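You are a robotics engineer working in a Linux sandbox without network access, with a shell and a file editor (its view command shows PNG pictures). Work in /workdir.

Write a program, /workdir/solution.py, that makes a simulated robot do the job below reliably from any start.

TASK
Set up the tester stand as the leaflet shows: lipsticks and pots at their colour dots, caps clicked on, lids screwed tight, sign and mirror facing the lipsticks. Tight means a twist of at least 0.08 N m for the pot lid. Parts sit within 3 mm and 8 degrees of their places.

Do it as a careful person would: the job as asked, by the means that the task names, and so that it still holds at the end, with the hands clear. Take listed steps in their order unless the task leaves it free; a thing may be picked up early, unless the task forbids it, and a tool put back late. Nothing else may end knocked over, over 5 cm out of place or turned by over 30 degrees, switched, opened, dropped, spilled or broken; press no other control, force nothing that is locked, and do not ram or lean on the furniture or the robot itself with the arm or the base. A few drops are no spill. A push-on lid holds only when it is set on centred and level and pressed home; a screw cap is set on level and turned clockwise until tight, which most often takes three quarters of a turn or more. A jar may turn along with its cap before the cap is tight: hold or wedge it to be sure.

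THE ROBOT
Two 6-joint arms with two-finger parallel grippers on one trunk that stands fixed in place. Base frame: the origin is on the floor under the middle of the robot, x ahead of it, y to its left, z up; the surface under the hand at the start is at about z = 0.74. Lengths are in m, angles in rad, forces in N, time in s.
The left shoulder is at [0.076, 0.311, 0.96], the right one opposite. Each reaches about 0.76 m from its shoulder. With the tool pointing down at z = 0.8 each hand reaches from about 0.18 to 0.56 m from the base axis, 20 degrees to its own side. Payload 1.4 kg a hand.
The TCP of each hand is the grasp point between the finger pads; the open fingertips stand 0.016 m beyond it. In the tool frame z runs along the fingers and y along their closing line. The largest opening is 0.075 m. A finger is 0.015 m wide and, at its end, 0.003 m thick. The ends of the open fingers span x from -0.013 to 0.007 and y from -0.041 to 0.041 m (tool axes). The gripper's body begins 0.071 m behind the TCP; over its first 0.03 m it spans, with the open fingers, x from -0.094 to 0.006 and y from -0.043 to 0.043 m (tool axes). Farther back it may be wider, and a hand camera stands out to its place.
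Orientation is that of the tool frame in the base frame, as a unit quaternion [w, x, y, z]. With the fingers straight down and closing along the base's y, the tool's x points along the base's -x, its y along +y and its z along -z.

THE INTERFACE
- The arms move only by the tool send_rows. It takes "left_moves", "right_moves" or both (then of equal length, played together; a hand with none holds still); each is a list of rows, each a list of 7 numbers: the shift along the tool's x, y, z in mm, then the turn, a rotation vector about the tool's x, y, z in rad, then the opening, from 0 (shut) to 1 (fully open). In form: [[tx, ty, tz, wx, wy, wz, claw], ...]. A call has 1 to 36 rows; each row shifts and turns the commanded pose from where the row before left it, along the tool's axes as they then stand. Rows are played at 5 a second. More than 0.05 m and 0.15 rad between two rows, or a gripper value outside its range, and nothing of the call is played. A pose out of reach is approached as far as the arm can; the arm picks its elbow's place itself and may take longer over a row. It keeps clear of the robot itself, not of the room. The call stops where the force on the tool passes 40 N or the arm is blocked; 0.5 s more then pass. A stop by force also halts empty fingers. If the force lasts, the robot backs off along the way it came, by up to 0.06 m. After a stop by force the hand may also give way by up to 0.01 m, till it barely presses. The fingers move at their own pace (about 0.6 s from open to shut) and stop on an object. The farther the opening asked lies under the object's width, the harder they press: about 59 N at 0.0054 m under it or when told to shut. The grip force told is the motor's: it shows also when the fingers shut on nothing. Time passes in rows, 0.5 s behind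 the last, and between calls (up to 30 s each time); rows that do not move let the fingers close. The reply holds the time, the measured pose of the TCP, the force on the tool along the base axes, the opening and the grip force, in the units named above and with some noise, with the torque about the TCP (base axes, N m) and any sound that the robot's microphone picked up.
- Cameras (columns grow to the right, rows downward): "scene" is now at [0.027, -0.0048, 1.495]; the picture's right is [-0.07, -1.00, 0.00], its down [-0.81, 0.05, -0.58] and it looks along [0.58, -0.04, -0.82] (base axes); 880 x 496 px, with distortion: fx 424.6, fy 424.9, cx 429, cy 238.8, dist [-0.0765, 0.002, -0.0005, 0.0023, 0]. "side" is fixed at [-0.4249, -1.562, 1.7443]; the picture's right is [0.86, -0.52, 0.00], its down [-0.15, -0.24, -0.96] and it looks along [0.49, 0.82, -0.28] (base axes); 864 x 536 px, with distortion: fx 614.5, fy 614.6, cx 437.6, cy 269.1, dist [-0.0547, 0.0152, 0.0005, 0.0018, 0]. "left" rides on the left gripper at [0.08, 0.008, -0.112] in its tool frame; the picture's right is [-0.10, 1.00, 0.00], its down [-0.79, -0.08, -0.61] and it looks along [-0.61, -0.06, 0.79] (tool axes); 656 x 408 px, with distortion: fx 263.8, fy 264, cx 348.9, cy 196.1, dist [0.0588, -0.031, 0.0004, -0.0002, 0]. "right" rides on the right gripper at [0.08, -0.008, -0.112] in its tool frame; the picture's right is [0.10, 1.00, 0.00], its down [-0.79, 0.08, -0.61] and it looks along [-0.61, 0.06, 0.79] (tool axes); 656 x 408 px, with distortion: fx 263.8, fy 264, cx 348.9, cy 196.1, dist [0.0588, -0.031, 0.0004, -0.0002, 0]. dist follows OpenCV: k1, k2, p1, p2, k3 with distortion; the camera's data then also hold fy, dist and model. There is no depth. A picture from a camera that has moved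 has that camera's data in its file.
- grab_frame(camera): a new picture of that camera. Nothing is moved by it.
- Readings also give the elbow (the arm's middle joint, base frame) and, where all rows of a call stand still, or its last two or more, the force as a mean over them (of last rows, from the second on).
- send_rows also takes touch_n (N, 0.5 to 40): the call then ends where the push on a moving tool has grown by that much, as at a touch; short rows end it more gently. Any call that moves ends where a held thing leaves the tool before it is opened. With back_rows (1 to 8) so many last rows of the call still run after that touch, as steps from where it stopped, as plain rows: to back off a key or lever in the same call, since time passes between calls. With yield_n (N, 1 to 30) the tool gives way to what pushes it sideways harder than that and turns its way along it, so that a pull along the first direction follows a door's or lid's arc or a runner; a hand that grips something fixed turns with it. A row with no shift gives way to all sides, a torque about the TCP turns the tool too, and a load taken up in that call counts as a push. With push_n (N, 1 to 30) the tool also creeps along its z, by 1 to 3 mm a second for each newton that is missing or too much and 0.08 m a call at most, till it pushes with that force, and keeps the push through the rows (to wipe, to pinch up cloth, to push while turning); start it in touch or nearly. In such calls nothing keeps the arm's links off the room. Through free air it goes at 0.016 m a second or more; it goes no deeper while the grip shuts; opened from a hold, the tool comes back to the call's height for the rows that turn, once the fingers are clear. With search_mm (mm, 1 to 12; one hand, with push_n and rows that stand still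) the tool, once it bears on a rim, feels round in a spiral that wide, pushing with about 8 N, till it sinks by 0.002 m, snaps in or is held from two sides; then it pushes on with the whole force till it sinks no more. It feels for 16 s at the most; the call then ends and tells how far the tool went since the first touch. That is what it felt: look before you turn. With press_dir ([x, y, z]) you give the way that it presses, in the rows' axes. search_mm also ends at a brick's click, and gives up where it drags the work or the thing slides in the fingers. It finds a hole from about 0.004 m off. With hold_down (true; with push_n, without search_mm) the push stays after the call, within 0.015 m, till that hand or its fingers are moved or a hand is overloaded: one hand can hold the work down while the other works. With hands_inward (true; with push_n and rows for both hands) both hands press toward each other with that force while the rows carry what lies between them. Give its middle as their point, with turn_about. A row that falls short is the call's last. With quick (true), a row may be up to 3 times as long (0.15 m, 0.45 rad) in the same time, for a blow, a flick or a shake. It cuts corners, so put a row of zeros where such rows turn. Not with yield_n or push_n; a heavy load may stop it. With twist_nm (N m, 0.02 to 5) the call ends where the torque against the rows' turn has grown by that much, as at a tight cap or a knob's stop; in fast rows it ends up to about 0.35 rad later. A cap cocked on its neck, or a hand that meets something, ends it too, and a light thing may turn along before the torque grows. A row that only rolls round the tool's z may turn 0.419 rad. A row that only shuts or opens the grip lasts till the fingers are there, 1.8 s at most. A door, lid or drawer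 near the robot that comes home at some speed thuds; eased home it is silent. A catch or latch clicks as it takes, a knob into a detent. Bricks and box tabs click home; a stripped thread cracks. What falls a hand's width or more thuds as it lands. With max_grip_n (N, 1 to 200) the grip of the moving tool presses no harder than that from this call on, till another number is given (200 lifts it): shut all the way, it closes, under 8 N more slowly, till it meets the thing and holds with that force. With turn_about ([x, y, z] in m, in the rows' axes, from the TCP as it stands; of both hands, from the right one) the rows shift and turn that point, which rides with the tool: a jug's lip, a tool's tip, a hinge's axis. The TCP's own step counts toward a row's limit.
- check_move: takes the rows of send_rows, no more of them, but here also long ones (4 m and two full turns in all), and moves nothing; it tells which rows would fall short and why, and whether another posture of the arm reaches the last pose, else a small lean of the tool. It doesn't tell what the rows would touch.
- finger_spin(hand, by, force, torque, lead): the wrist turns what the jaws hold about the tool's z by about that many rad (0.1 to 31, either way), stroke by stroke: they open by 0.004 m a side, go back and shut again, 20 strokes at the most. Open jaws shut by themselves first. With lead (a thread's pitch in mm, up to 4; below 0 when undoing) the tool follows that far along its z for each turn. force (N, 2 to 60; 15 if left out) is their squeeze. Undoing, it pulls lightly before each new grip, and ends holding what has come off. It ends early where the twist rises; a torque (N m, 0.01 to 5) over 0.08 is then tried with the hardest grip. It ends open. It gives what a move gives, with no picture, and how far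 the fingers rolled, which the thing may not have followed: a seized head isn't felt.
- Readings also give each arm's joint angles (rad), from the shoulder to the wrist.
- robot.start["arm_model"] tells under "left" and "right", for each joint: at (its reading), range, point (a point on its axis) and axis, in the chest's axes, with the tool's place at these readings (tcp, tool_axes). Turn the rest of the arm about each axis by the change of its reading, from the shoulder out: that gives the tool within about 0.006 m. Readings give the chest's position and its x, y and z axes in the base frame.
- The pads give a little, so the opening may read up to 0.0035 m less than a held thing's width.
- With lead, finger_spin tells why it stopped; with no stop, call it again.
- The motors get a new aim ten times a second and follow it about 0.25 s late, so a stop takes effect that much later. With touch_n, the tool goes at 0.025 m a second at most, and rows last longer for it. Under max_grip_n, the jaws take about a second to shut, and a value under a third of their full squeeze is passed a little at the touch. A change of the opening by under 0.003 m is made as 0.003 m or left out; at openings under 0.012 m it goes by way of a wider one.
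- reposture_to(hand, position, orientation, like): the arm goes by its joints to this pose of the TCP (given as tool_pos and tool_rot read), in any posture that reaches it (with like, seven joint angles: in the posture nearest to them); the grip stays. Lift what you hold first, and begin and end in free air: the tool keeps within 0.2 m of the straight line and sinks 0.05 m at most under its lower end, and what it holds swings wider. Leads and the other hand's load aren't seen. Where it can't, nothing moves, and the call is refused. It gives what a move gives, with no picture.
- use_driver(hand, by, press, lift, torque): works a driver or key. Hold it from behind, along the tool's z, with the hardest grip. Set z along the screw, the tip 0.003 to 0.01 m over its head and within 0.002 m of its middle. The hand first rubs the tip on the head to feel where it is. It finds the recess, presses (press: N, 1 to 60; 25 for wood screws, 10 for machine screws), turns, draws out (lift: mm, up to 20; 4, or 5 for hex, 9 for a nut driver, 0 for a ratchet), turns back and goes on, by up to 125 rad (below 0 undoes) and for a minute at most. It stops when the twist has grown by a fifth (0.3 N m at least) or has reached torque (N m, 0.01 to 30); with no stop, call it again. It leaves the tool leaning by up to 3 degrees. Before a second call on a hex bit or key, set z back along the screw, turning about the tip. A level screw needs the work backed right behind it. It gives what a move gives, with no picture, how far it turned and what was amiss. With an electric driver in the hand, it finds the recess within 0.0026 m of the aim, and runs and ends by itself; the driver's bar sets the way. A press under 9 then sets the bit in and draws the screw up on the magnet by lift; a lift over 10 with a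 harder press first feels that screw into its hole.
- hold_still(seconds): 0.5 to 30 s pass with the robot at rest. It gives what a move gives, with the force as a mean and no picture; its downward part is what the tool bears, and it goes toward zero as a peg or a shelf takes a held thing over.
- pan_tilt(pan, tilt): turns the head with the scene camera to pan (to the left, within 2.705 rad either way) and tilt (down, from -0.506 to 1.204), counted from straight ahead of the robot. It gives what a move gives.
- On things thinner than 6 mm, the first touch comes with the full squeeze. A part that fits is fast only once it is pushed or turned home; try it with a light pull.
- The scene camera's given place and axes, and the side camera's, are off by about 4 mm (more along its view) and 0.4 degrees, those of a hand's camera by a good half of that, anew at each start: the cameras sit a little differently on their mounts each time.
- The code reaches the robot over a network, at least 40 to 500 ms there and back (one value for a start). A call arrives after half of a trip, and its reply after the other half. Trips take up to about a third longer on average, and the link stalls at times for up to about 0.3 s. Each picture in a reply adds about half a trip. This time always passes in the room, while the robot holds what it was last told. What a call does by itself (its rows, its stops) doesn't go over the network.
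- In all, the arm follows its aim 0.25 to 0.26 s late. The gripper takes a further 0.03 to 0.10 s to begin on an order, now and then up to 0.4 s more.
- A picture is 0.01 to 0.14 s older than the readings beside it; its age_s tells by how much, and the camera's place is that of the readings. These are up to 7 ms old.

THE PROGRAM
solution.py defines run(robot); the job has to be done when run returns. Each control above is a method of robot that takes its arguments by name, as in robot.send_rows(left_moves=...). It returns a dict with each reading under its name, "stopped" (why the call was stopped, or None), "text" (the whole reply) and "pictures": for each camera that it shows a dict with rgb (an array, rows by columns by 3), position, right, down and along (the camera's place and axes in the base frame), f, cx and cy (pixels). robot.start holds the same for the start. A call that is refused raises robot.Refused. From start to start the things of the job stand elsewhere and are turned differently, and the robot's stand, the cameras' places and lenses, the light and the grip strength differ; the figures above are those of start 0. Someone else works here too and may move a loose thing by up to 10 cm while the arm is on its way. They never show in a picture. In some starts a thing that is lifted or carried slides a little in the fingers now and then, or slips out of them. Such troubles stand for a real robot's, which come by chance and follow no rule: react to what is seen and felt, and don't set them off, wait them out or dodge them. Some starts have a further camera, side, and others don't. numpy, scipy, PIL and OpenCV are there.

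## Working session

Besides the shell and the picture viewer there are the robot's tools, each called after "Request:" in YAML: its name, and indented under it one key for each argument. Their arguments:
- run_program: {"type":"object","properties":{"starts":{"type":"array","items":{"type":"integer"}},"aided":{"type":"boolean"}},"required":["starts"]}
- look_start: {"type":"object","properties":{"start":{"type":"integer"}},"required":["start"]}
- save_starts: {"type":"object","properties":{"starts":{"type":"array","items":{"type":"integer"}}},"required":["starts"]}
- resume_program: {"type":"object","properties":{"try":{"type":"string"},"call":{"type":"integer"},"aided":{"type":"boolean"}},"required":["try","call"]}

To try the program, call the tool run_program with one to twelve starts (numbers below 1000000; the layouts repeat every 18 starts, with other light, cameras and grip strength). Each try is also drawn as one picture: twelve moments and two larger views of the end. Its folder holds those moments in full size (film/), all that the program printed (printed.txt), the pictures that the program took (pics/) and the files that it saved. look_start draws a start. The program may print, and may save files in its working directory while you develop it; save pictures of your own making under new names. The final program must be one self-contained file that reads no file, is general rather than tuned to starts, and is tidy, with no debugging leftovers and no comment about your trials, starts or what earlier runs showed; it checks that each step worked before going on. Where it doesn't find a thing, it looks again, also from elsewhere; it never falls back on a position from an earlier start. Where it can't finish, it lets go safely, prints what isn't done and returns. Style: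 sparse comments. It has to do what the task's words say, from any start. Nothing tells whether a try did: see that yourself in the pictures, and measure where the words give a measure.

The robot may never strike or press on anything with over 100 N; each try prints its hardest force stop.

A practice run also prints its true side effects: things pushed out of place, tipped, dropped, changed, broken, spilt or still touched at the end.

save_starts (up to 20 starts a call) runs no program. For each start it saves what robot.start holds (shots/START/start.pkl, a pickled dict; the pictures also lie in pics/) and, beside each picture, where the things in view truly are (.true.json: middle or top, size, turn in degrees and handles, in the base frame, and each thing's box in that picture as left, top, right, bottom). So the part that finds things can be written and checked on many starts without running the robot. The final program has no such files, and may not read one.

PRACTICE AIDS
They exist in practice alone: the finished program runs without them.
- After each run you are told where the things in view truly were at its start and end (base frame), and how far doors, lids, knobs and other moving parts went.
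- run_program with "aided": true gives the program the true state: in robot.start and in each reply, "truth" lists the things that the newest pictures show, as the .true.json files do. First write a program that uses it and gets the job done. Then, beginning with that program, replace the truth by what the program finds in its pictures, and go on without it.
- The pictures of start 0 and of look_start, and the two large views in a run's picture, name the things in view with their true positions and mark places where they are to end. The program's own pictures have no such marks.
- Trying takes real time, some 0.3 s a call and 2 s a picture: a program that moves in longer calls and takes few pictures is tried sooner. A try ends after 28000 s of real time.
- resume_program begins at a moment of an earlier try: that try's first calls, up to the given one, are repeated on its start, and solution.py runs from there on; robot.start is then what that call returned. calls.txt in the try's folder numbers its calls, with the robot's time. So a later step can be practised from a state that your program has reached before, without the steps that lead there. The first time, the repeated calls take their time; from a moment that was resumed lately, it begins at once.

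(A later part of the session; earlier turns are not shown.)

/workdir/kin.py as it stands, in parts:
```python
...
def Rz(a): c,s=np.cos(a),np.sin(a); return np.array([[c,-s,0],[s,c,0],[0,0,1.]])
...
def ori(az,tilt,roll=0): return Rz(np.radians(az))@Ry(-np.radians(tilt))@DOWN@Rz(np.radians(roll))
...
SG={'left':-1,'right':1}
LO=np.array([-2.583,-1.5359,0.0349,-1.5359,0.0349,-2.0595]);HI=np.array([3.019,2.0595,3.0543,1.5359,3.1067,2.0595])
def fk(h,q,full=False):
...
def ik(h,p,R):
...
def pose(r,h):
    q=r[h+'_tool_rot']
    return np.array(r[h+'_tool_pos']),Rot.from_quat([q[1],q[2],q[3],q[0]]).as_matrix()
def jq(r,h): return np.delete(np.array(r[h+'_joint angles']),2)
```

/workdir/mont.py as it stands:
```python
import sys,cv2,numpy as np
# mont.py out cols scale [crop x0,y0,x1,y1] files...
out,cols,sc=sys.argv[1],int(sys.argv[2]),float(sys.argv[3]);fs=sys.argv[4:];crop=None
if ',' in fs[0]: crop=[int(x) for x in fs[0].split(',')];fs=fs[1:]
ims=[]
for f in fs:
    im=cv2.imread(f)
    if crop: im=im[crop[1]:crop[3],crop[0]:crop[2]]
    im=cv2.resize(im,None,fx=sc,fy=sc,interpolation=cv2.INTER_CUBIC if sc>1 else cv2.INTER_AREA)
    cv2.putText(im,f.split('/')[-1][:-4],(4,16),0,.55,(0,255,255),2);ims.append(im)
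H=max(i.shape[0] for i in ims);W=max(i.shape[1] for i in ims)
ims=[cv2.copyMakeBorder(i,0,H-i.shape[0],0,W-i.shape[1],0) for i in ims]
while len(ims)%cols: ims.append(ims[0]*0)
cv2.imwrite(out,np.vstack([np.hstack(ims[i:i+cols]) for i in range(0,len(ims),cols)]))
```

View /workdir/v/a.png

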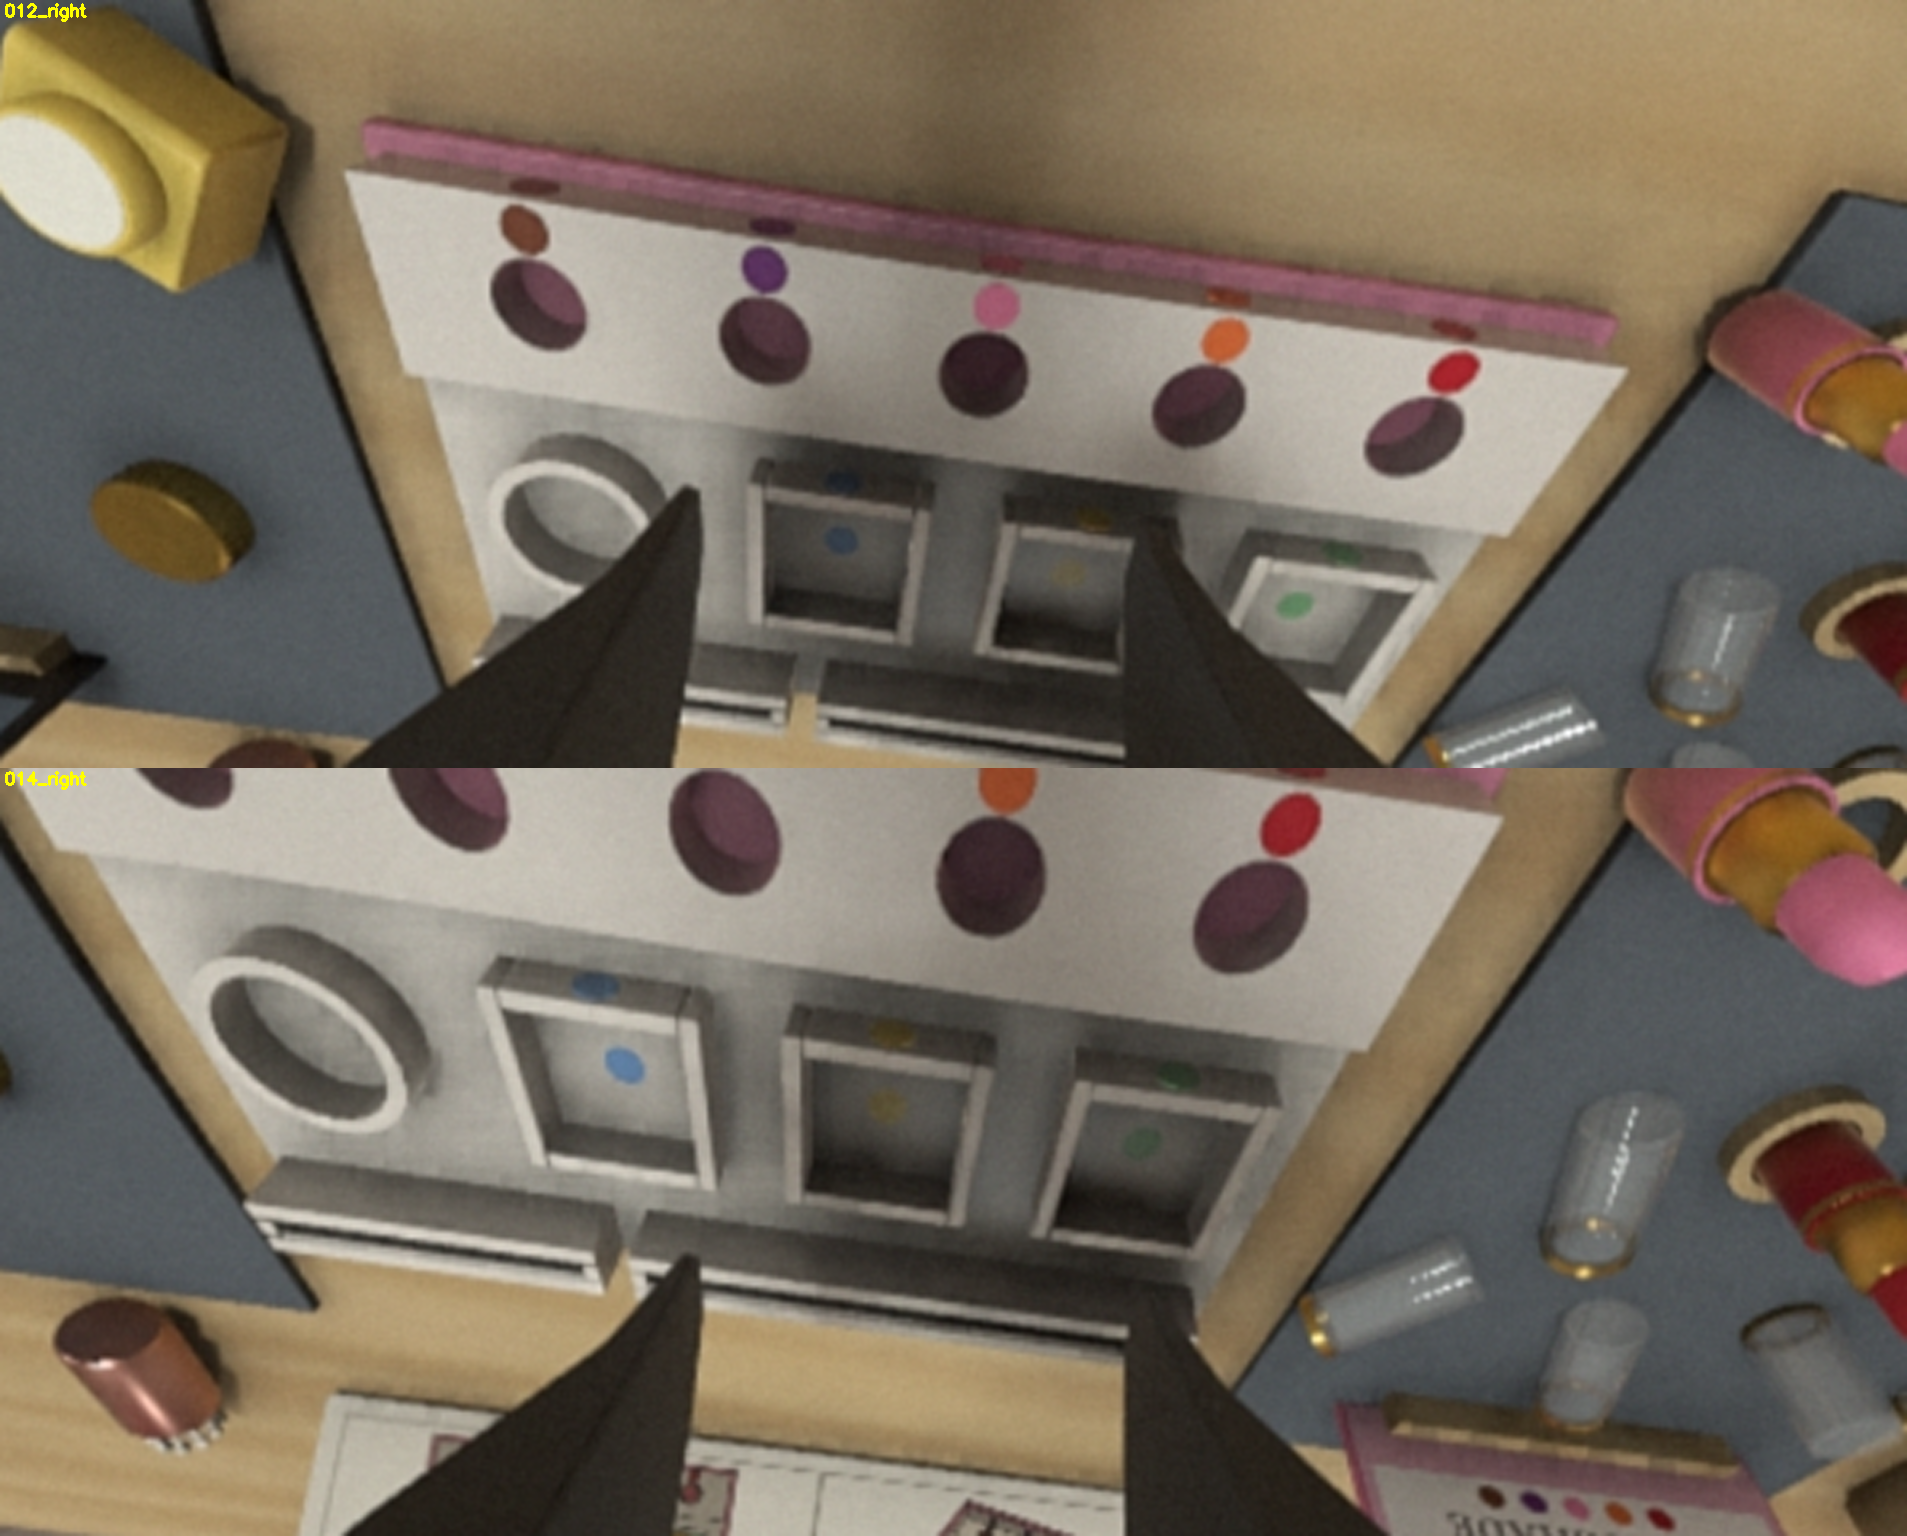

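```bash
cd /workdir; cat > explib.py <<'E'

import time
class X:
    def __init__(s,robot):
        s.robot=robot;s.log=[];s.pics=[];s.r=robot.start
        s.cmd={h:pose(robot.start,h) for h in ('left','right')};s.claw={'left':1,'right':1}
    def rows(s,h,path,claw=None,step=.03):
        if claw is not None: s.claw[h]=claw
        rows=[];p0,R0=s.cmd[h]
        for p,R in path:
            p=np.array(p,float);w=Rot.from_matrix(R0.T@R).as_rotvec()
            n=max(1,int(np.ceil(max(np.linalg.norm(p-p0)/step,np.linalg.norm(w)/0.12))));Rc=R0
            for i in range(n):
                rows.append([float(x) for x in [*(Rc.T@(p-p0)/n*1000),*(w/n),s.claw[h]]]);Rc=Rc@Rot.from_rotvec(w/n).as_matrix()
            p0,R0=p,R
        s.cmd[h]=(p0,R0);return rows
    def path(s,h,path,claw=None,tag='',step=.03,**k):
        r=s.robot.send_rows(**{h+'_moves':s.rows(h,path,claw,step)},**k);s.r=r
        s.log.append(dict(h=h,cmd=s.cmd[h],tag=tag,r={k:v for k,v in r.items() if k!='pictures'}))
        if r['stopped']: print('STOP',tag,r['stopped'])
        return r
    def go(s,h,p,R,claw=None,tag='',**k): return s.path(h,[(p,R)],claw,tag,**k)
    def wait(s,h,t=.5,tag='wait'):
        r=s.robot.hold_still(seconds=t);s.r=r
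        s.log.append(dict(h=h,cmd=s.cmd[h],tag=tag,r={k:v for k,v in r.items() if k!='pictures'}));return r
    def pic(s,c,tag=''):
        r=s.robot.grab_frame(camera=c)
        s.pics.append(dict(cam=c,tag=tag,pic=r['pictures'][c],r={k:v for k,v in s.r.items() if k!='pictures'},truth=r.get('truth'),cmd=dict(s.cmd)))
    def save(s): pickle.dump((s.log,s.pics),open('log.pkl','wb'))
def run(robot):
    x=X(robot)
    try: main(robot,x)
    finally: x.save()
E
cat > e1.py <<'E'
def main(robot,x):
    rng=np.random.default_rng(1)
    st=[t for t in robot.start['truth'] if t['name']=='tester stand'][0];c=np.array(st['centre'])
    x.go('left',[.26,.46,.98],ori(0,0))
    for h in ('right','left'):
        s=SG[h];n=0
        x.go(h,[.33,-.2*s,.98],ori(0,0))
        while n<26:
            az=rng.uniform(-70,70)+20*s;tilt=rng.uniform(-25,35);roll=rng.uniform(-60,60)
            R=ori(az,tilt,roll);look=R@np.array([-.4,0,.92])
            tgt=c+[rng.uniform(-.06,.03),rng.uniform(-.06,.06),0]
            cam=tgt-look*rng.uniform(.2,.36);p=cam-R@[.08,0,-.112]
            q=ik(h,p,R)
            if q is None or (q<LO+.1).any() or (q>HI-.1).any() or p[2]<.87 or p[0]>.55 or q[2]<.5 or abs(p[1])>.3: continue
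            q0=ik(h,*x.cmd[h]);k=int(np.ceil(np.abs(q-q0).max()/.1))
            path=[fk(h,q0+(q-q0)*(i+1)/k) for i in range(k)]
            if min(a[0][2] for a in path)<.87 or k>28: continue
            x.path(h,path,tag='cal',step=.045);x.wait(h);x.pic(h,'cal');n+=1
        x.go(h,[.33,-.2*s,.98],ori(0,0))
        if h=='right':
            p=np.array([.40,-.08,.86]);R=ori(25,0)
            x.go(h,p,R,tag='f0')
            for ax in range(3):
                for d in [1]*9+[-1]*14+[1]*5:
                    p=p+np.eye(3)[ax]*d*.003;x.go(h,p,R,tag='step%d'%ax)
            x.wait(h,3)
            for i in range(10):
                p=np.array([.38,-.08,.88])+rng.uniform(-.04,.04,3)*[1,1,.4];x.go(h,p,R,tag='pre');q=ik(h,p,R)
                path=[fk(h,q+np.array([.025,.05,.05,.06,.05,.06])*(1-j/12)*(-1)**j) for j in range(13)]
                x.path(h,path,tag='dither',step=.049)
        x.go(h,[.26,-.46*s,.98],ori(0,0))
    x.pic('scene')
E
cat kin.py explib.py e1.py > solution.py
```

```text
(no output)
```

Request:
run_program:
  starts: [10,6,9,13]
  aided: true

```text
start 10: the program ran to its end; ended at 379 s after 270 calls; force stops 0; side effects: none; picture: runs/004_start10/film.png
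truly, at the start (base frame, m): tester stand middle [0.54, -0.09, 0.76], turned -90.0 degrees; tester lipstick middle [0.53, 0.165, 0.78], turned -90.0 degrees; tester lipstick middle [0.293, 0.255, 0.774], turned -30.0 degrees; tester lipstick middle [0.456, 0.134, 0.78], turned 25.0 degrees; tester lipstick middle [0.53, 0.215, 0.78], turned -90.0 degrees; tester lipstick middle [0.47, 0.19, 0.78], turned -90.0 degrees; cream pot middle [0.465, -0.441, 0.764], turned -90.0 degrees; cream pot middle [0.473, -0.305, 0.764], turned -60.0 degrees; cream pot middle [0.465, -0.371, 0.764], turned -90.0 degrees; swab cup middle [0.644, -0.326, 0.78], turned -156.0 degrees; tester sign middle [0.655, 0.19, 0.796], turned -90.0 degrees; tester mirror middle [0.645, -0.416, 0.796], turned -90.0 degrees; lipstick cap middle [0.574, 0.275, 0.756], turned -52.0 degrees; lipstick cap middle [0.573, 0.209, 0.756], turned -160.0 degrees; lipstick cap middle [0.564, 0.16, 0.756], turned 120.0 degrees; lipstick cap middle [0.619, 0.074, 0.755], turned -35.0 degrees
truly, at the end (base frame, m): tester stand middle [0.54, -0.09, 0.76], turned -90.0 degrees; tester lipstick middle [0.53, 0.165, 0.78], turned -90.0 degrees; tester lipstick middle [0.293, 0.255, 0.774], turned -30.0 degrees; tester lipstick middle [0.456, 0.134, 0.78], turned 25.0 degrees; tester lipstick middle [0.53, 0.215, 0.78], turned -90.0 degrees; tester lipstick middle [0.47, 0.19, 0.78], turned -90.0 degrees; cream pot middle [0.465, -0.441, 0.764], turned -90.0 degrees; cream pot middle [0.473, -0.305, 0.764], turned -60.0 degrees; cream pot middle [0.465, -0.371, 0.764], turned -90.0 degrees; swab cup middle [0.644, -0.326, 0.78], turned -156.0 degrees; tester sign middle [0.655, 0.19, 0.796], turned -90.0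 degrees; tester mirror middle [0.645, -0.416, 0.796], turned -90.0 degrees; lipstick cap middle [0.574, 0.275, 0.756], turned -52.0 degrees; lipstick cap middle [0.573, 0.209, 0.756], turned -160.0 degrees; lipstick cap middle [0.564, 0.16, 0.756], turned 120.0 degrees; lipstick cap middle [0.619, 0.074, 0.755], turned -35.0 degrees

start 6: the program ran to its end; ended at 386 s after 270 calls; force stops 0; side effects: none; picture: runs/004_start6/film.png
truly, at the start (base frame, m): tester stand middle [0.526, -0.065, 0.76], turned 165.0 degrees; tester lipstick middle [0.53, 0.165, 0.78], turned -90.0 degrees; tester lipstick middle [0.3, 0.301, 0.774], turned -157.0 degrees; tester lipstick middle [0.489, 0.083, 0.78], turned -69.0 degrees; tester lipstick middle [0.537, 0.248, 0.78], turned -138.0 degrees; tester lipstick middle [0.449, 0.229, 0.78], turned 110.0 degrees; cream pot middle [0.475, -0.44, 0.764], turned -90.0 degrees; cream pot middle [0.485, -0.265, 0.764], turned 15.0 degrees; cream pot middle [0.479, -0.333, 0.764], turned 154.0 degrees; swab cup middle [0.629, -0.266, 0.78], turned 87.0 degrees; tester sign middle [0.655, 0.19, 0.796], turned -90.0 degrees; tester mirror middle [0.655, -0.415, 0.796], turned -90.0 degrees; lipstick cap middle [0.572, 0.294, 0.756], turned -79.0 degrees; lipstick cap middle [0.607, 0.224, 0.756], turned -103.0 degrees; lipstick cap middle [0.569, 0.154, 0.756], turned 124.0 degrees; lipstick cap middle [0.613, 0.103, 0.756], turned 96.0 degrees
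truly, at the end (base frame, m): tester stand middle [0.526, -0.065, 0.76], turned 165.0 degrees; tester lipstick middle [0.53, 0.165, 0.78], turned -90.0 degrees; tester lipstick middle [0.3, 0.301, 0.774], turned -157.0 degrees; tester lipstick middle [0.489, 0.083, 0.78], turned -69.0 degrees; tester lipstick middle [0.537, 0.248, 0.78], turned -138.0 degrees; tester lipstick middle [0.449, 0.229, 0.78], turned 110.0 degrees; cream pot middle [0.475, -0.44, 0.764], turned -90.0 degrees; cream pot middle [0.485, -0.265, 0.764], turned 15.0 degrees; cream pot middle [0.479, -0.333, 0.764], turned 154.0 degrees; swab cup middle [0.629, -0.266, 0.78], turned 87.0 degrees; tester sign middle [0.655, 0.19, 0.796], turned -90.0 degrees; tester mirror middle [0.655, -0.415, 0.796], turned -90.0 degrees; lipstick cap middle [0.572, 0.294, 0.756], turned -79.0 degrees; lipstick cap middle [0.607, 0.224, 0.756], turned -103.0 degrees; lipstick cap middle [0.569, 0.154, 0.756], turned 124.0 degrees; lipstick cap middle [0.613, 0.103, 0.756], turned 96.0 degrees

start 9: the program ran to its end; ended at 424 s after 270 calls; force stops 0; side effects: none; picture: runs/004_start9/film.png
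truly, at the start (base frame, m): tester stand middle [0.54, -0.09, 0.76], turned -90.0 degrees; tester lipstick middle [0.537, 0.171, 0.78], turned -91.0 degrees; tester lipstick middle [0.335, 0.211, 0.774], turned 13.0 degrees; tester lipstick middle [0.476, 0.122, 0.78], turned -91.0 degrees; tester lipstick middle [0.538, 0.221, 0.78], turned -91.0 degrees; tester lipstick middle [0.392, 0.192, 0.774], turned -69.0 degrees; cream pot middle [0.475, -0.44, 0.764], turned -90.0 degrees; cream pot middle [0.492, -0.269, 0.764], turned 87.0 degrees; cream pot middle [0.473, -0.36, 0.764], turned -166.0 degrees; swab cup middle [0.702, -0.467, 0.774], turned 42.0 degrees; tester sign middle [0.663, 0.193, 0.796], turned -91.0 degrees; tester mirror middle [0.655, -0.415, 0.796], turned -90.0 degrees; lipstick cap middle [0.624, 0.284, 0.756], turned 94.0 degrees; lipstick cap middle [0.582, 0.219, 0.756], turned 96.0 degrees; lipstick cap middle [0.597, 0.169, 0.767], turned -1.0 degrees; lipstick cap middle [0.596, 0.114, 0.767], turned -1.0 degrees
truly, at the end (base frame, m): tester stand middle [0.54, -0.09, 0.76], turned -90.0 degrees; tester lipstick middle [0.537, 0.171, 0.78], turned -91.0 degrees; tester lipstick middle [0.335, 0.211, 0.774], turned 13.0 degrees; tester lipstick middle [0.476, 0.122, 0.78], turned -91.0 degrees; tester lipstick middle [0.538, 0.221, 0.78], turned -91.0 degrees; tester lipstick middle [0.392, 0.192, 0.774], turned -69.0 degrees; cream pot middle [0.475, -0.44, 0.764], turned -90.0 degrees; cream pot middle [0.492, -0.269, 0.764], turned 87.0 degrees; cream pot middle [0.473, -0.36, 0.764], turned -166.0 degrees; swab cup middle [0.702, -0.467, 0.774], turned 42.0 degrees; tester sign middle [0.663, 0.193, 0.796], turned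 -91.0 degrees; tester mirror middle [0.655, -0.415, 0.796], turned -90.0 degrees; lipstick cap middle [0.624, 0.284, 0.756], turned 94.0 degrees; lipstick cap middle [0.582, 0.219, 0.756], turned 96.0 degrees; lipstick cap middle [0.597, 0.169, 0.767], turned -1.0 degrees; lipstick cap middle [0.596, 0.114, 0.767], turned -1.0 degrees

start 13: the program ran to its end; ended at 386 s after 270 calls; force stops 0; side effects: none; picture: runs/004_start13/film.png
truly, at the start (base frame, m): tester stand middle [0.534, -0.123, 0.76], turned -167.0 degrees; tester lipstick middle [0.53, 0.165, 0.78], turned -90.0 degrees; tester lipstick middle [0.395, 0.244, 0.749], turned 92.0 degrees; tester lipstick middle [0.462, 0.06, 0.774], turned -115.0 degrees; tester lipstick middle [0.53, 0.215, 0.78], turned -90.0 degrees; tester lipstick middle [0.392, 0.195, 0.749], turned -89.0 degrees; cream pot middle [0.495, -0.463, 0.764], turned -12.0 degrees; cream pot middle [0.476, -0.312, 0.764], turned 40.0 degrees; cream pot middle [0.502, -0.375, 0.764], turned -92.0 degrees; swab cup middle [0.633, -0.466, 0.78], turned -100.0 degrees; tester sign middle [0.655, 0.19, 0.796], turned -90.0 degrees; tester mirror middle [0.668, -0.413, 0.796], turned -90.0 degrees; lipstick cap middle [0.597, 0.277, 0.756], turned 98.0 degrees; lipstick cap middle [0.613, 0.209, 0.756], turned -177.0 degrees; lipstick cap middle [0.581, 0.171, 0.756], turned 174.0 degrees; lipstick cap middle [0.59, 0.11, 0.767], turned 0.0 degrees
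truly, at the end (base frame, m): tester stand middle [0.534, -0.123, 0.76], turned -167.0 degrees; tester lipstick middle [0.53, 0.165, 0.78], turned -90.0 degrees; tester lipstick middle [0.395, 0.244, 0.749], turned 92.0 degrees; tester lipstick middle [0.462, 0.06, 0.774], turned -115.0 degrees; tester lipstick middle [0.53, 0.215, 0.78], turned -90.0 degrees; tester lipstick middle [0.392, 0.195, 0.749], turned -89.0 degrees; cream pot middle [0.495, -0.463, 0.764], turned -12.0 degrees; cream pot middle [0.476, -0.312, 0.764], turned 40.0 degrees; cream pot middle [0.502, -0.375, 0.764], turned -92.0 degrees; swab cup middle [0.633, -0.466, 0.78], turned -100.0 degrees; tester sign middle [0.655, 0.19, 0.796], turned -90.0 degrees; tester mirror middle [0.668, -0.413, 0.796], turned -90.0 degrees; lipstick cap middle [0.597, 0.277, 0.756], turned 98.0 degrees; lipstick cap middle [0.613, 0.209, 0.756], turned -177.0 degrees; lipstick cap middle [0.581, 0.171, 0.756], turned 174.0 degrees; lipstick cap middle [0.59, 0.11, 0.767], turned 0.0 degrees
```

```bash
cd /workdir; ls runs; 
```

```text
002_start2
003_start5
004_start10
004_start13
004_start6
004_start9
```

```bash
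cd /workdir; python3 -c "
from kin import *
log,pics=pickle.load(open('runs/004_start10/log.pkl','rb'))
for e in log:
    if e['tag'] in ('step0','step2','f0'):
        h=e['h'];r=e['r'];q=jq(r,h);qc=ik(h,*e['cmd']);pm,Rm=pose(r,h)
        print(e['tag'],(e['cmd'][0]*1000).round(0),(pm*1000).round(1),((q-qc)*1000).round(0),r[h+'_force'])
for s in (10,6,9,13):
    log,pics=pickle.load(open(f'runs/004_start{s}/log.pkl','rb'))
    for tag in ('pre','dither'):
        D=np.array([np.r_[(jq(e['r'],e['h'])-ik(e['h'],*e['cmd']))*1000,(pose(e['r'],e['h'])[0]-e['cmd'][0])*1000] for e in log if e['tag']==tag])
        print(s,tag,D.mean(0).round(1),D.std(0).round(1))
"
```

```text
f0 [400. -80. 860.] [395.6 -85.7 864.5] [ -6. -21.  19.  15.   5.  19.] [-5.4, -2.9, -0.8]
step0 [403. -80. 860.] [399.3 -83.3 866.8] [ -0. -28.  20.   7.   5.  12.] [-6.7, -3.8, 0.0]
step0 [406. -80. 860.] [402.7 -81.5 865.4] [  1. -25.  21.   0.   5.  14.] [-6.6, -4.4, -0.5]
step0 [409. -80. 860.] [408.2 -79.8 865.6] [  3. -23.  15.  -6.   5.  12.] [-6.9, -3.2, -0.6]
step0 [412. -80. 860.] [411.2 -78.4 864.1] [  5. -21.  17. -12.   5.  13.] [-6.6, -4.4, -0.9]
step0 [415. -80. 860.] [412.9 -77.9 865.1] [  8. -26.  20. -10.   5.  12.] [-6.2, -3.6, -1.2]
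step0 [418. -80. 860.] [415.1 -76.7 865. ] [ 12. -26.  21. -11.   5.  13.] [-8.2, -4.1, -1.2]
step0 [421. -80. 860.] [419.3 -77.3 865.8] [  8. -26.  19. -13.   5.  11.] [-7.2, -3.4, -0.6]
step0 [424. -80. 860.] [422.4 -77.7 866. ] [  7. -27.  19. -10.   5.  11.] [-7.4, -3.8, -0.8]
step0 [427. -80. 860.] [424.4 -78.  865.4] [  9. -27.  26. -12.   5.  11.] [-7.2, -4.5, -0.7]
step0 [424. -80. 860.] [424.5 -78.1 865.6] [  4. -16.   2.  -2.   5.   8.] [-2.4, -0.4, 0.5]
step0 [421. -80. 860.] [421.6 -80.1 863.5] [ 1. -5. -4.  5.  5.  4.] [3.6, 1.6, 1.0]
step0 [418. -80. 860.] [417.8 -81.8 859.8] [-1.  5. -7. 11.  5.  1.] [3.9, 2.9, 0.9]
step0 [415. -80. 860.] [414.6 -82.3 856.4] [ -3.  16. -11.  13.   5.  -2.] [5.5, 2.9, 0.4]
step0 [412. -80. 860.] [410.1 -84.3 851.5] [-4. 24. -4. 11.  5. -6.] [7.0, 4.0, 0.3]
step0 [409. -80. 860.] [407.6 -85.5 850.2] [-7. 29. -6. 11.  5. -9.] [7.4, 3.5, -0.1]
step0 [406. -80. 860.] [405.3 -84.5 851.3] [ -6.  32. -15.  16.   5. -12.] [7.1, 3.8, -0.5]
step0 [403. -80. 860.] [402.6 -85.7 851.7] [ -7.  29. -11.  14.   5. -16.] [7.1, 3.1, -0.3]
step0 [400. -80. 860.] [399.4 -86.2 850.6] [ -8.  30.  -7.  12.   5. -16.] [6.3, 3.3, -0.1]
step0 [397. -80. 860.] [396.  -84.6 849.6] [ -4.  32.  -9.   9.   5. -15.] [7.2, 3.9, -1.3]
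step0 [394. -80. 860.] [393.4 -84.8 849.7] [ -6.  33. -10.   9.   5. -15.] [6.9, 3.6, -1.0]
step0 [391. -80. 860.] [390.7 -83.6 851.6] [ -5.  30. -13.  12.   5. -13.] [6.2, 4.4, 0.1]
step0 [388. -80. 860.] [387.6 -84.4 851.7] [ -4.  31. -13.  13.   5. -13.] [6.7, 3.5, 0.3]
step0 [385. -80. 860.] [385.  -84.8 851.4] [ -7.  32. -14.  13.   5. -16.] [6.1, 3.5, -0.4]
step0 [388. -80. 860.] [385.5 -84.5 851.5] [ -3.  21.   2.   6.   5. -12.] [2.2, 2.6, -0.5]
step0 [391. -80. 860.] [385.8 -84.8 851.9] [-1. 12. 19.  1.  5. -8.] [-2.5, -1.2, -1.5]
step0 [394. -80. 860.] [388.2 -84.7 852.9] [ 1.  3. 30. -7.  5. -5.] [-3.3, -1.7, -2.2]
step0 [397. -80. 860.] [394.2 -81.1 857.9] [  3.  -6.  21. -11.   5.  -1.] [-4.0, -1.8, -2.0]
step0 [400. -80. 860.] [397.8 -79.1 861.9] [  6. -15.  19. -11.   5.   3.] [-5.5, -2.6, -1.0]
step2 [400. -80. 863.] [397.4 -84.8 856.3] [ -2.   1.  26. -14.   5. -12.] [-2.7, -2.7, -2.9]
step2 [400. -80. 866.] [397.3 -84.5 858.7] [ -2.   6.  25. -13.   5. -11.] [-2.5, -2.1, -1.8]
step2 [400. -80. 869.] [397.3 -84.3 860.9] [ -2.   8.  23. -12.   5. -11.] [-2.1, -1.8, -1.1]
step2 [400. -80. 872.] [396.6 -84.8 862.2] [ -2.  10.  27. -13.   5. -11.] [-2.0, -2.1, -2.0]
step2 [400. -80. 875.] [396.6 -85.  864.2] [ -2.  12.  27. -14.   5. -12.] [-1.4, -2.3, -2.4]
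step2 [400. -80. 878.] [396.  -85.4 865.6] [ -2.  14.  30. -15.   5. -12.] [-1.2, -1.9, -2.7]
step2 [400. -80. 881.] [398.  -84.1 870.1] [ -2.  16.  18. -12.   5. -12.] [-1.2, -1.3, -1.9]
step2 [400. -80. 884.] [396.5 -85.  870.7] [ -2.  18.  27. -15.   5. -12.] [-1.5, -2.3, -1.0]
step2 [400. -80. 887.] [396.5 -84.9 872.4] [ -2.  20.  28. -16.   5. -12.] [-0.4, -1.3, -2.5]
step2 [400. -80. 884.] [396.5 -84.9 872.5] [ -2.  18.  20.  -5.   5. -12.] [0.2, -0.3, -2.3]
step2 [400. -80. 881.] [396.5 -84.8 872.5] [ -2.  16.  11.   4.   5. -11.] [1.6, 0.2, -0.5]
step2 [400. -80. 878.] [397.5 -84.  872.3] [ -2.  12.   4.   8.   5. -11.] [3.6, 2.1, 0.7]
step2 [400. -80. 875.] [399.3 -82.8 871.9] [ -2.  10.  -4.   7.   5. -11.] [5.2, 2.6, 0.0]
step2 [400. -80. 872.] [400.8 -81.8 871.5] [ -2.   8. -13.  11.   5. -11.] [3.6, 2.4, 1.4]
step2 [400. -80. 869.] [400.8 -81.8 869.7] [ -2.   6. -12.  12.   5. -11.] [5.0, 2.3, 1.7]
step2 [400. -80. 866.] [401.2 -81.5 868.3] [ -2.   4. -15.  16.   5. -11.] [4.4, 2.0, 1.4]
step2 [400. -80. 863.] [400.1 -82.3 864.9] [ -2.   1.  -9.  14.   3. -11.] [2.7, 2.2, 0.8]
step2 [400. -80. 860.] [401.7 -81.3 864.2] [ -2.  -2. -14.  14.   3. -11.] [3.7, 2.2, 1.1]
step2 [400. -80. 857.] [401.5 -81.4 862.2] [ -2.  -5. -13.  13.   3. -11.] [2.8, 1.3, 1.6]
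step2 [400. -80. 854.] [401.7 -81.3 859.7] [ -2.  -8. -10.  11.   3. -11.] [2.7, 0.9, 1.0]
step2 [400. -80. 851.] [401.7 -80.8 857.7] [ -1. -11. -10.  12.   3. -11.] [1.4, 1.4, 1.2]
step2 [400. -80. 848.] [402.9 -80.2 857. ] [ -1. -14. -13.  14.   3. -11.] [2.1, 0.6, 1.7]
step2 [400. -80. 845.] [402.9 -80.1 854.9] [ -1. -18. -13.  13.   3. -11.] [2.0, 0.4, 1.3]
step2 [400. -80. 848.] [403.  -79.9 854.5] [ -1. -14.  -4.   1.   3. -11.] [1.7, 0.1, 0.4]
step2 [400. -80. 851.] [403.1 -80.1 854.5] [ -1. -11.   2.  -9.   3. -11.] [1.0, 0.2, 0.8]
step2 [400. -80. 854.] [402.6 -80.5 854.6] [ -2.  -8.   9. -15.   3. -11.] [0.2, -1.3, 0.0]
step2 [400. -80. 857.] [400.3 -81.7 855.3] [ -1.  -4.  15. -13.   3. -11.] [-2.9, -2.1, -0.7]
step2 [400. -80. 860.] [398.1 -83.1 855.5] [ -1.  -2.  21. -12.   3. -11.] [-3.3, -2.3, -1.4]
10 pre [ -1.1  -7.8  15.7  -9.1   1.  -10.4  -0.6  -1.8  -0.4] [ 3.5 24.9 22.4 20.2  1.5 14.4  3.4  3.2  4.2]
10 dither [ 2.8 -1.4  8.3 -2.   1.1 -2.6 -1.9 -0.3 -1.2] [2.5 5.5 9.2 5.7 1.1 1.3 1.4 1.3 1.7]
6 pre [ -1.9  -4.1   7.8  -3.5   2.8 -10.7   0.5  -2.    0.2] [ 6.4 26.8 23.1 25.2  1.8 17.2  3.9  3.3  4.9]
6 dither [ 1.7 -2.3  5.  -2.9  2.6 -3.4 -0.5  0.1 -0.2] [2.1 4.2 8.8 4.5 1.2 1.7 1.4 0.9 1.2]
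9 pre [-0.7 -2.6  7.1 -0.7  3.9 -9.5 -0.5 -1.9 -0.1] [ 3.5 24.2 20.6 21.9  1.6 15.3  3.2  3.   4.3]
9 dither [ 3.  -2.3  8.6 -2.7  3.8 -1.  -1.6 -0.6 -1.1] [1.1 2.6 4.9 2.9 1.2 1.6 0.8 0.4 1.3]
13 pre [-0.  -6.   9.9 -2.1  0.2 -5.1 -1.3 -1.3  0.4] [ 4.6 21.7 15.3 18.5  2.3 16.8  1.6  2.2  6.8]
13 dither [ 0.7  3.7  1.4  5.4  1.1 -2.3 -1.6 -1.2 -1.4] [1.2 4.  4.5 3.5 1.7 2.3 0.8 0.6 1.1]
```

```bash
cd /workdir; cat > vis0.py <<'E'
from kin import *
import cv2
class Cam:
    def __init__(s,pic):
        s.p=np.array(pic['position'],float);M=np.array([pic['right'],pic['down'],pic['along']],float).T
        u,_,v=np.linalg.svd(M);s.R=u@v;s.f=np.array([pic['f'],pic['fy']]);s.c=np.array([pic['cx'],pic['cy']]);s.d=np.array(pic['dist'],float);s.rgb=pic['rgb']
    def projc(s,Q):
        x=Q[...,0]/Q[...,2];y=Q[...,1]/Q[...,2];r=np.minimum(x*x+y*y,3.);k1,k2,p1,p2,_=s.d
        g=1+k1*r+k2*r*r
        return np.stack([x*g+2*p1*x*y+p2*(r+2*x*x),y*g+p1*(r+2*y*y)+2*p2*x*y],-1)*s.f+s.c
    def proj(s,P): return s.projc((P-s.p)@s.R)
    def ray(s,uv):
        K=np.array([[s.f[0],0,s.c[0]],[0,s.f[1],s.c[1]],[0,0,1]])
        n=cv2.undistortPointsIter(np.array(uv,float).reshape(-1,1,2),K,s.d,None,None,(3,30,1e-9))[:,0]
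        return np.c_[n,np.ones(len(n))]@s.R.T
    def onz(s,uv,z):
        d=s.ray(uv);return s.p+d*((z-s.p[2])/d[:,2])[:,None]
def ortho(cam,R,t,z,xr,yr,res):
    X,Y=np.meshgrid(np.arange(*xr,res),np.arange(yr[1],yr[0],-res))
    uv=cam.proj(np.stack([X,Y,X*0+z],-1)@R.T+t).astype(np.float32)
    return cv2.remap(cam.rgb,uv[...,0],uv[...,1],cv2.INTER_CUBIC)
def grid(im,xr,yr,res,step=.01):
    im=im.copy()
    for x in np.arange(np.ceil(xr[0]/step),xr[1]/step):
        u=int(round((x*step-xr[0])/res));cv2.line(im,(u,0),(u,12 if x%5 else 30),(0,255,255),1)
        if x%2==0: cv2.putText(im,'%d'%round(x*step*1000),(u-10,42),0,.4,(0,255,255),1)
        for y in np.arange(np.ceil(yr[0]/step),yr[1]/step): cv2.circle(im,(u,int(round((yr[1]-y*step)/res))),1,(0,255,255),-1)
    for y in np.arange(np.ceil(yr[0]/step),yr[1]/step):
        v=int(round((yr[1]-y*step)/res));cv2.putText(im,'%d'%round(y*step*1000),(2,v+4),0,.4,(0,255,255),1)
    return im
def show(im,name='v/a.png'): cv2.imwrite(name,im[...,::-1])
E
python3 -c "
from vis0 import *
o=[]
for s in (5,11):
    import json
    d=pickle.load(open(f'shots/{s}/start.pkl','rb'));c=Cam(d['pictures']['scene'])
    t=json.load(open(f'shots/{s}/pics/000_scene.true.json'))['things'][0]
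    a=((-.16,.16),(-.09,.11),.00025)
    o.append(grid(ortho(c,Rz(-np.pi/2),np.r_[t['centre'][:2],.74],.022,*a),*a))
show(o[0])
"; python3 mont.py v/b.png 5 .6 $(ls runs/004_start13/pics/*right.png | head -n 21 | tail -n 20)
```

```text
(no output)
```

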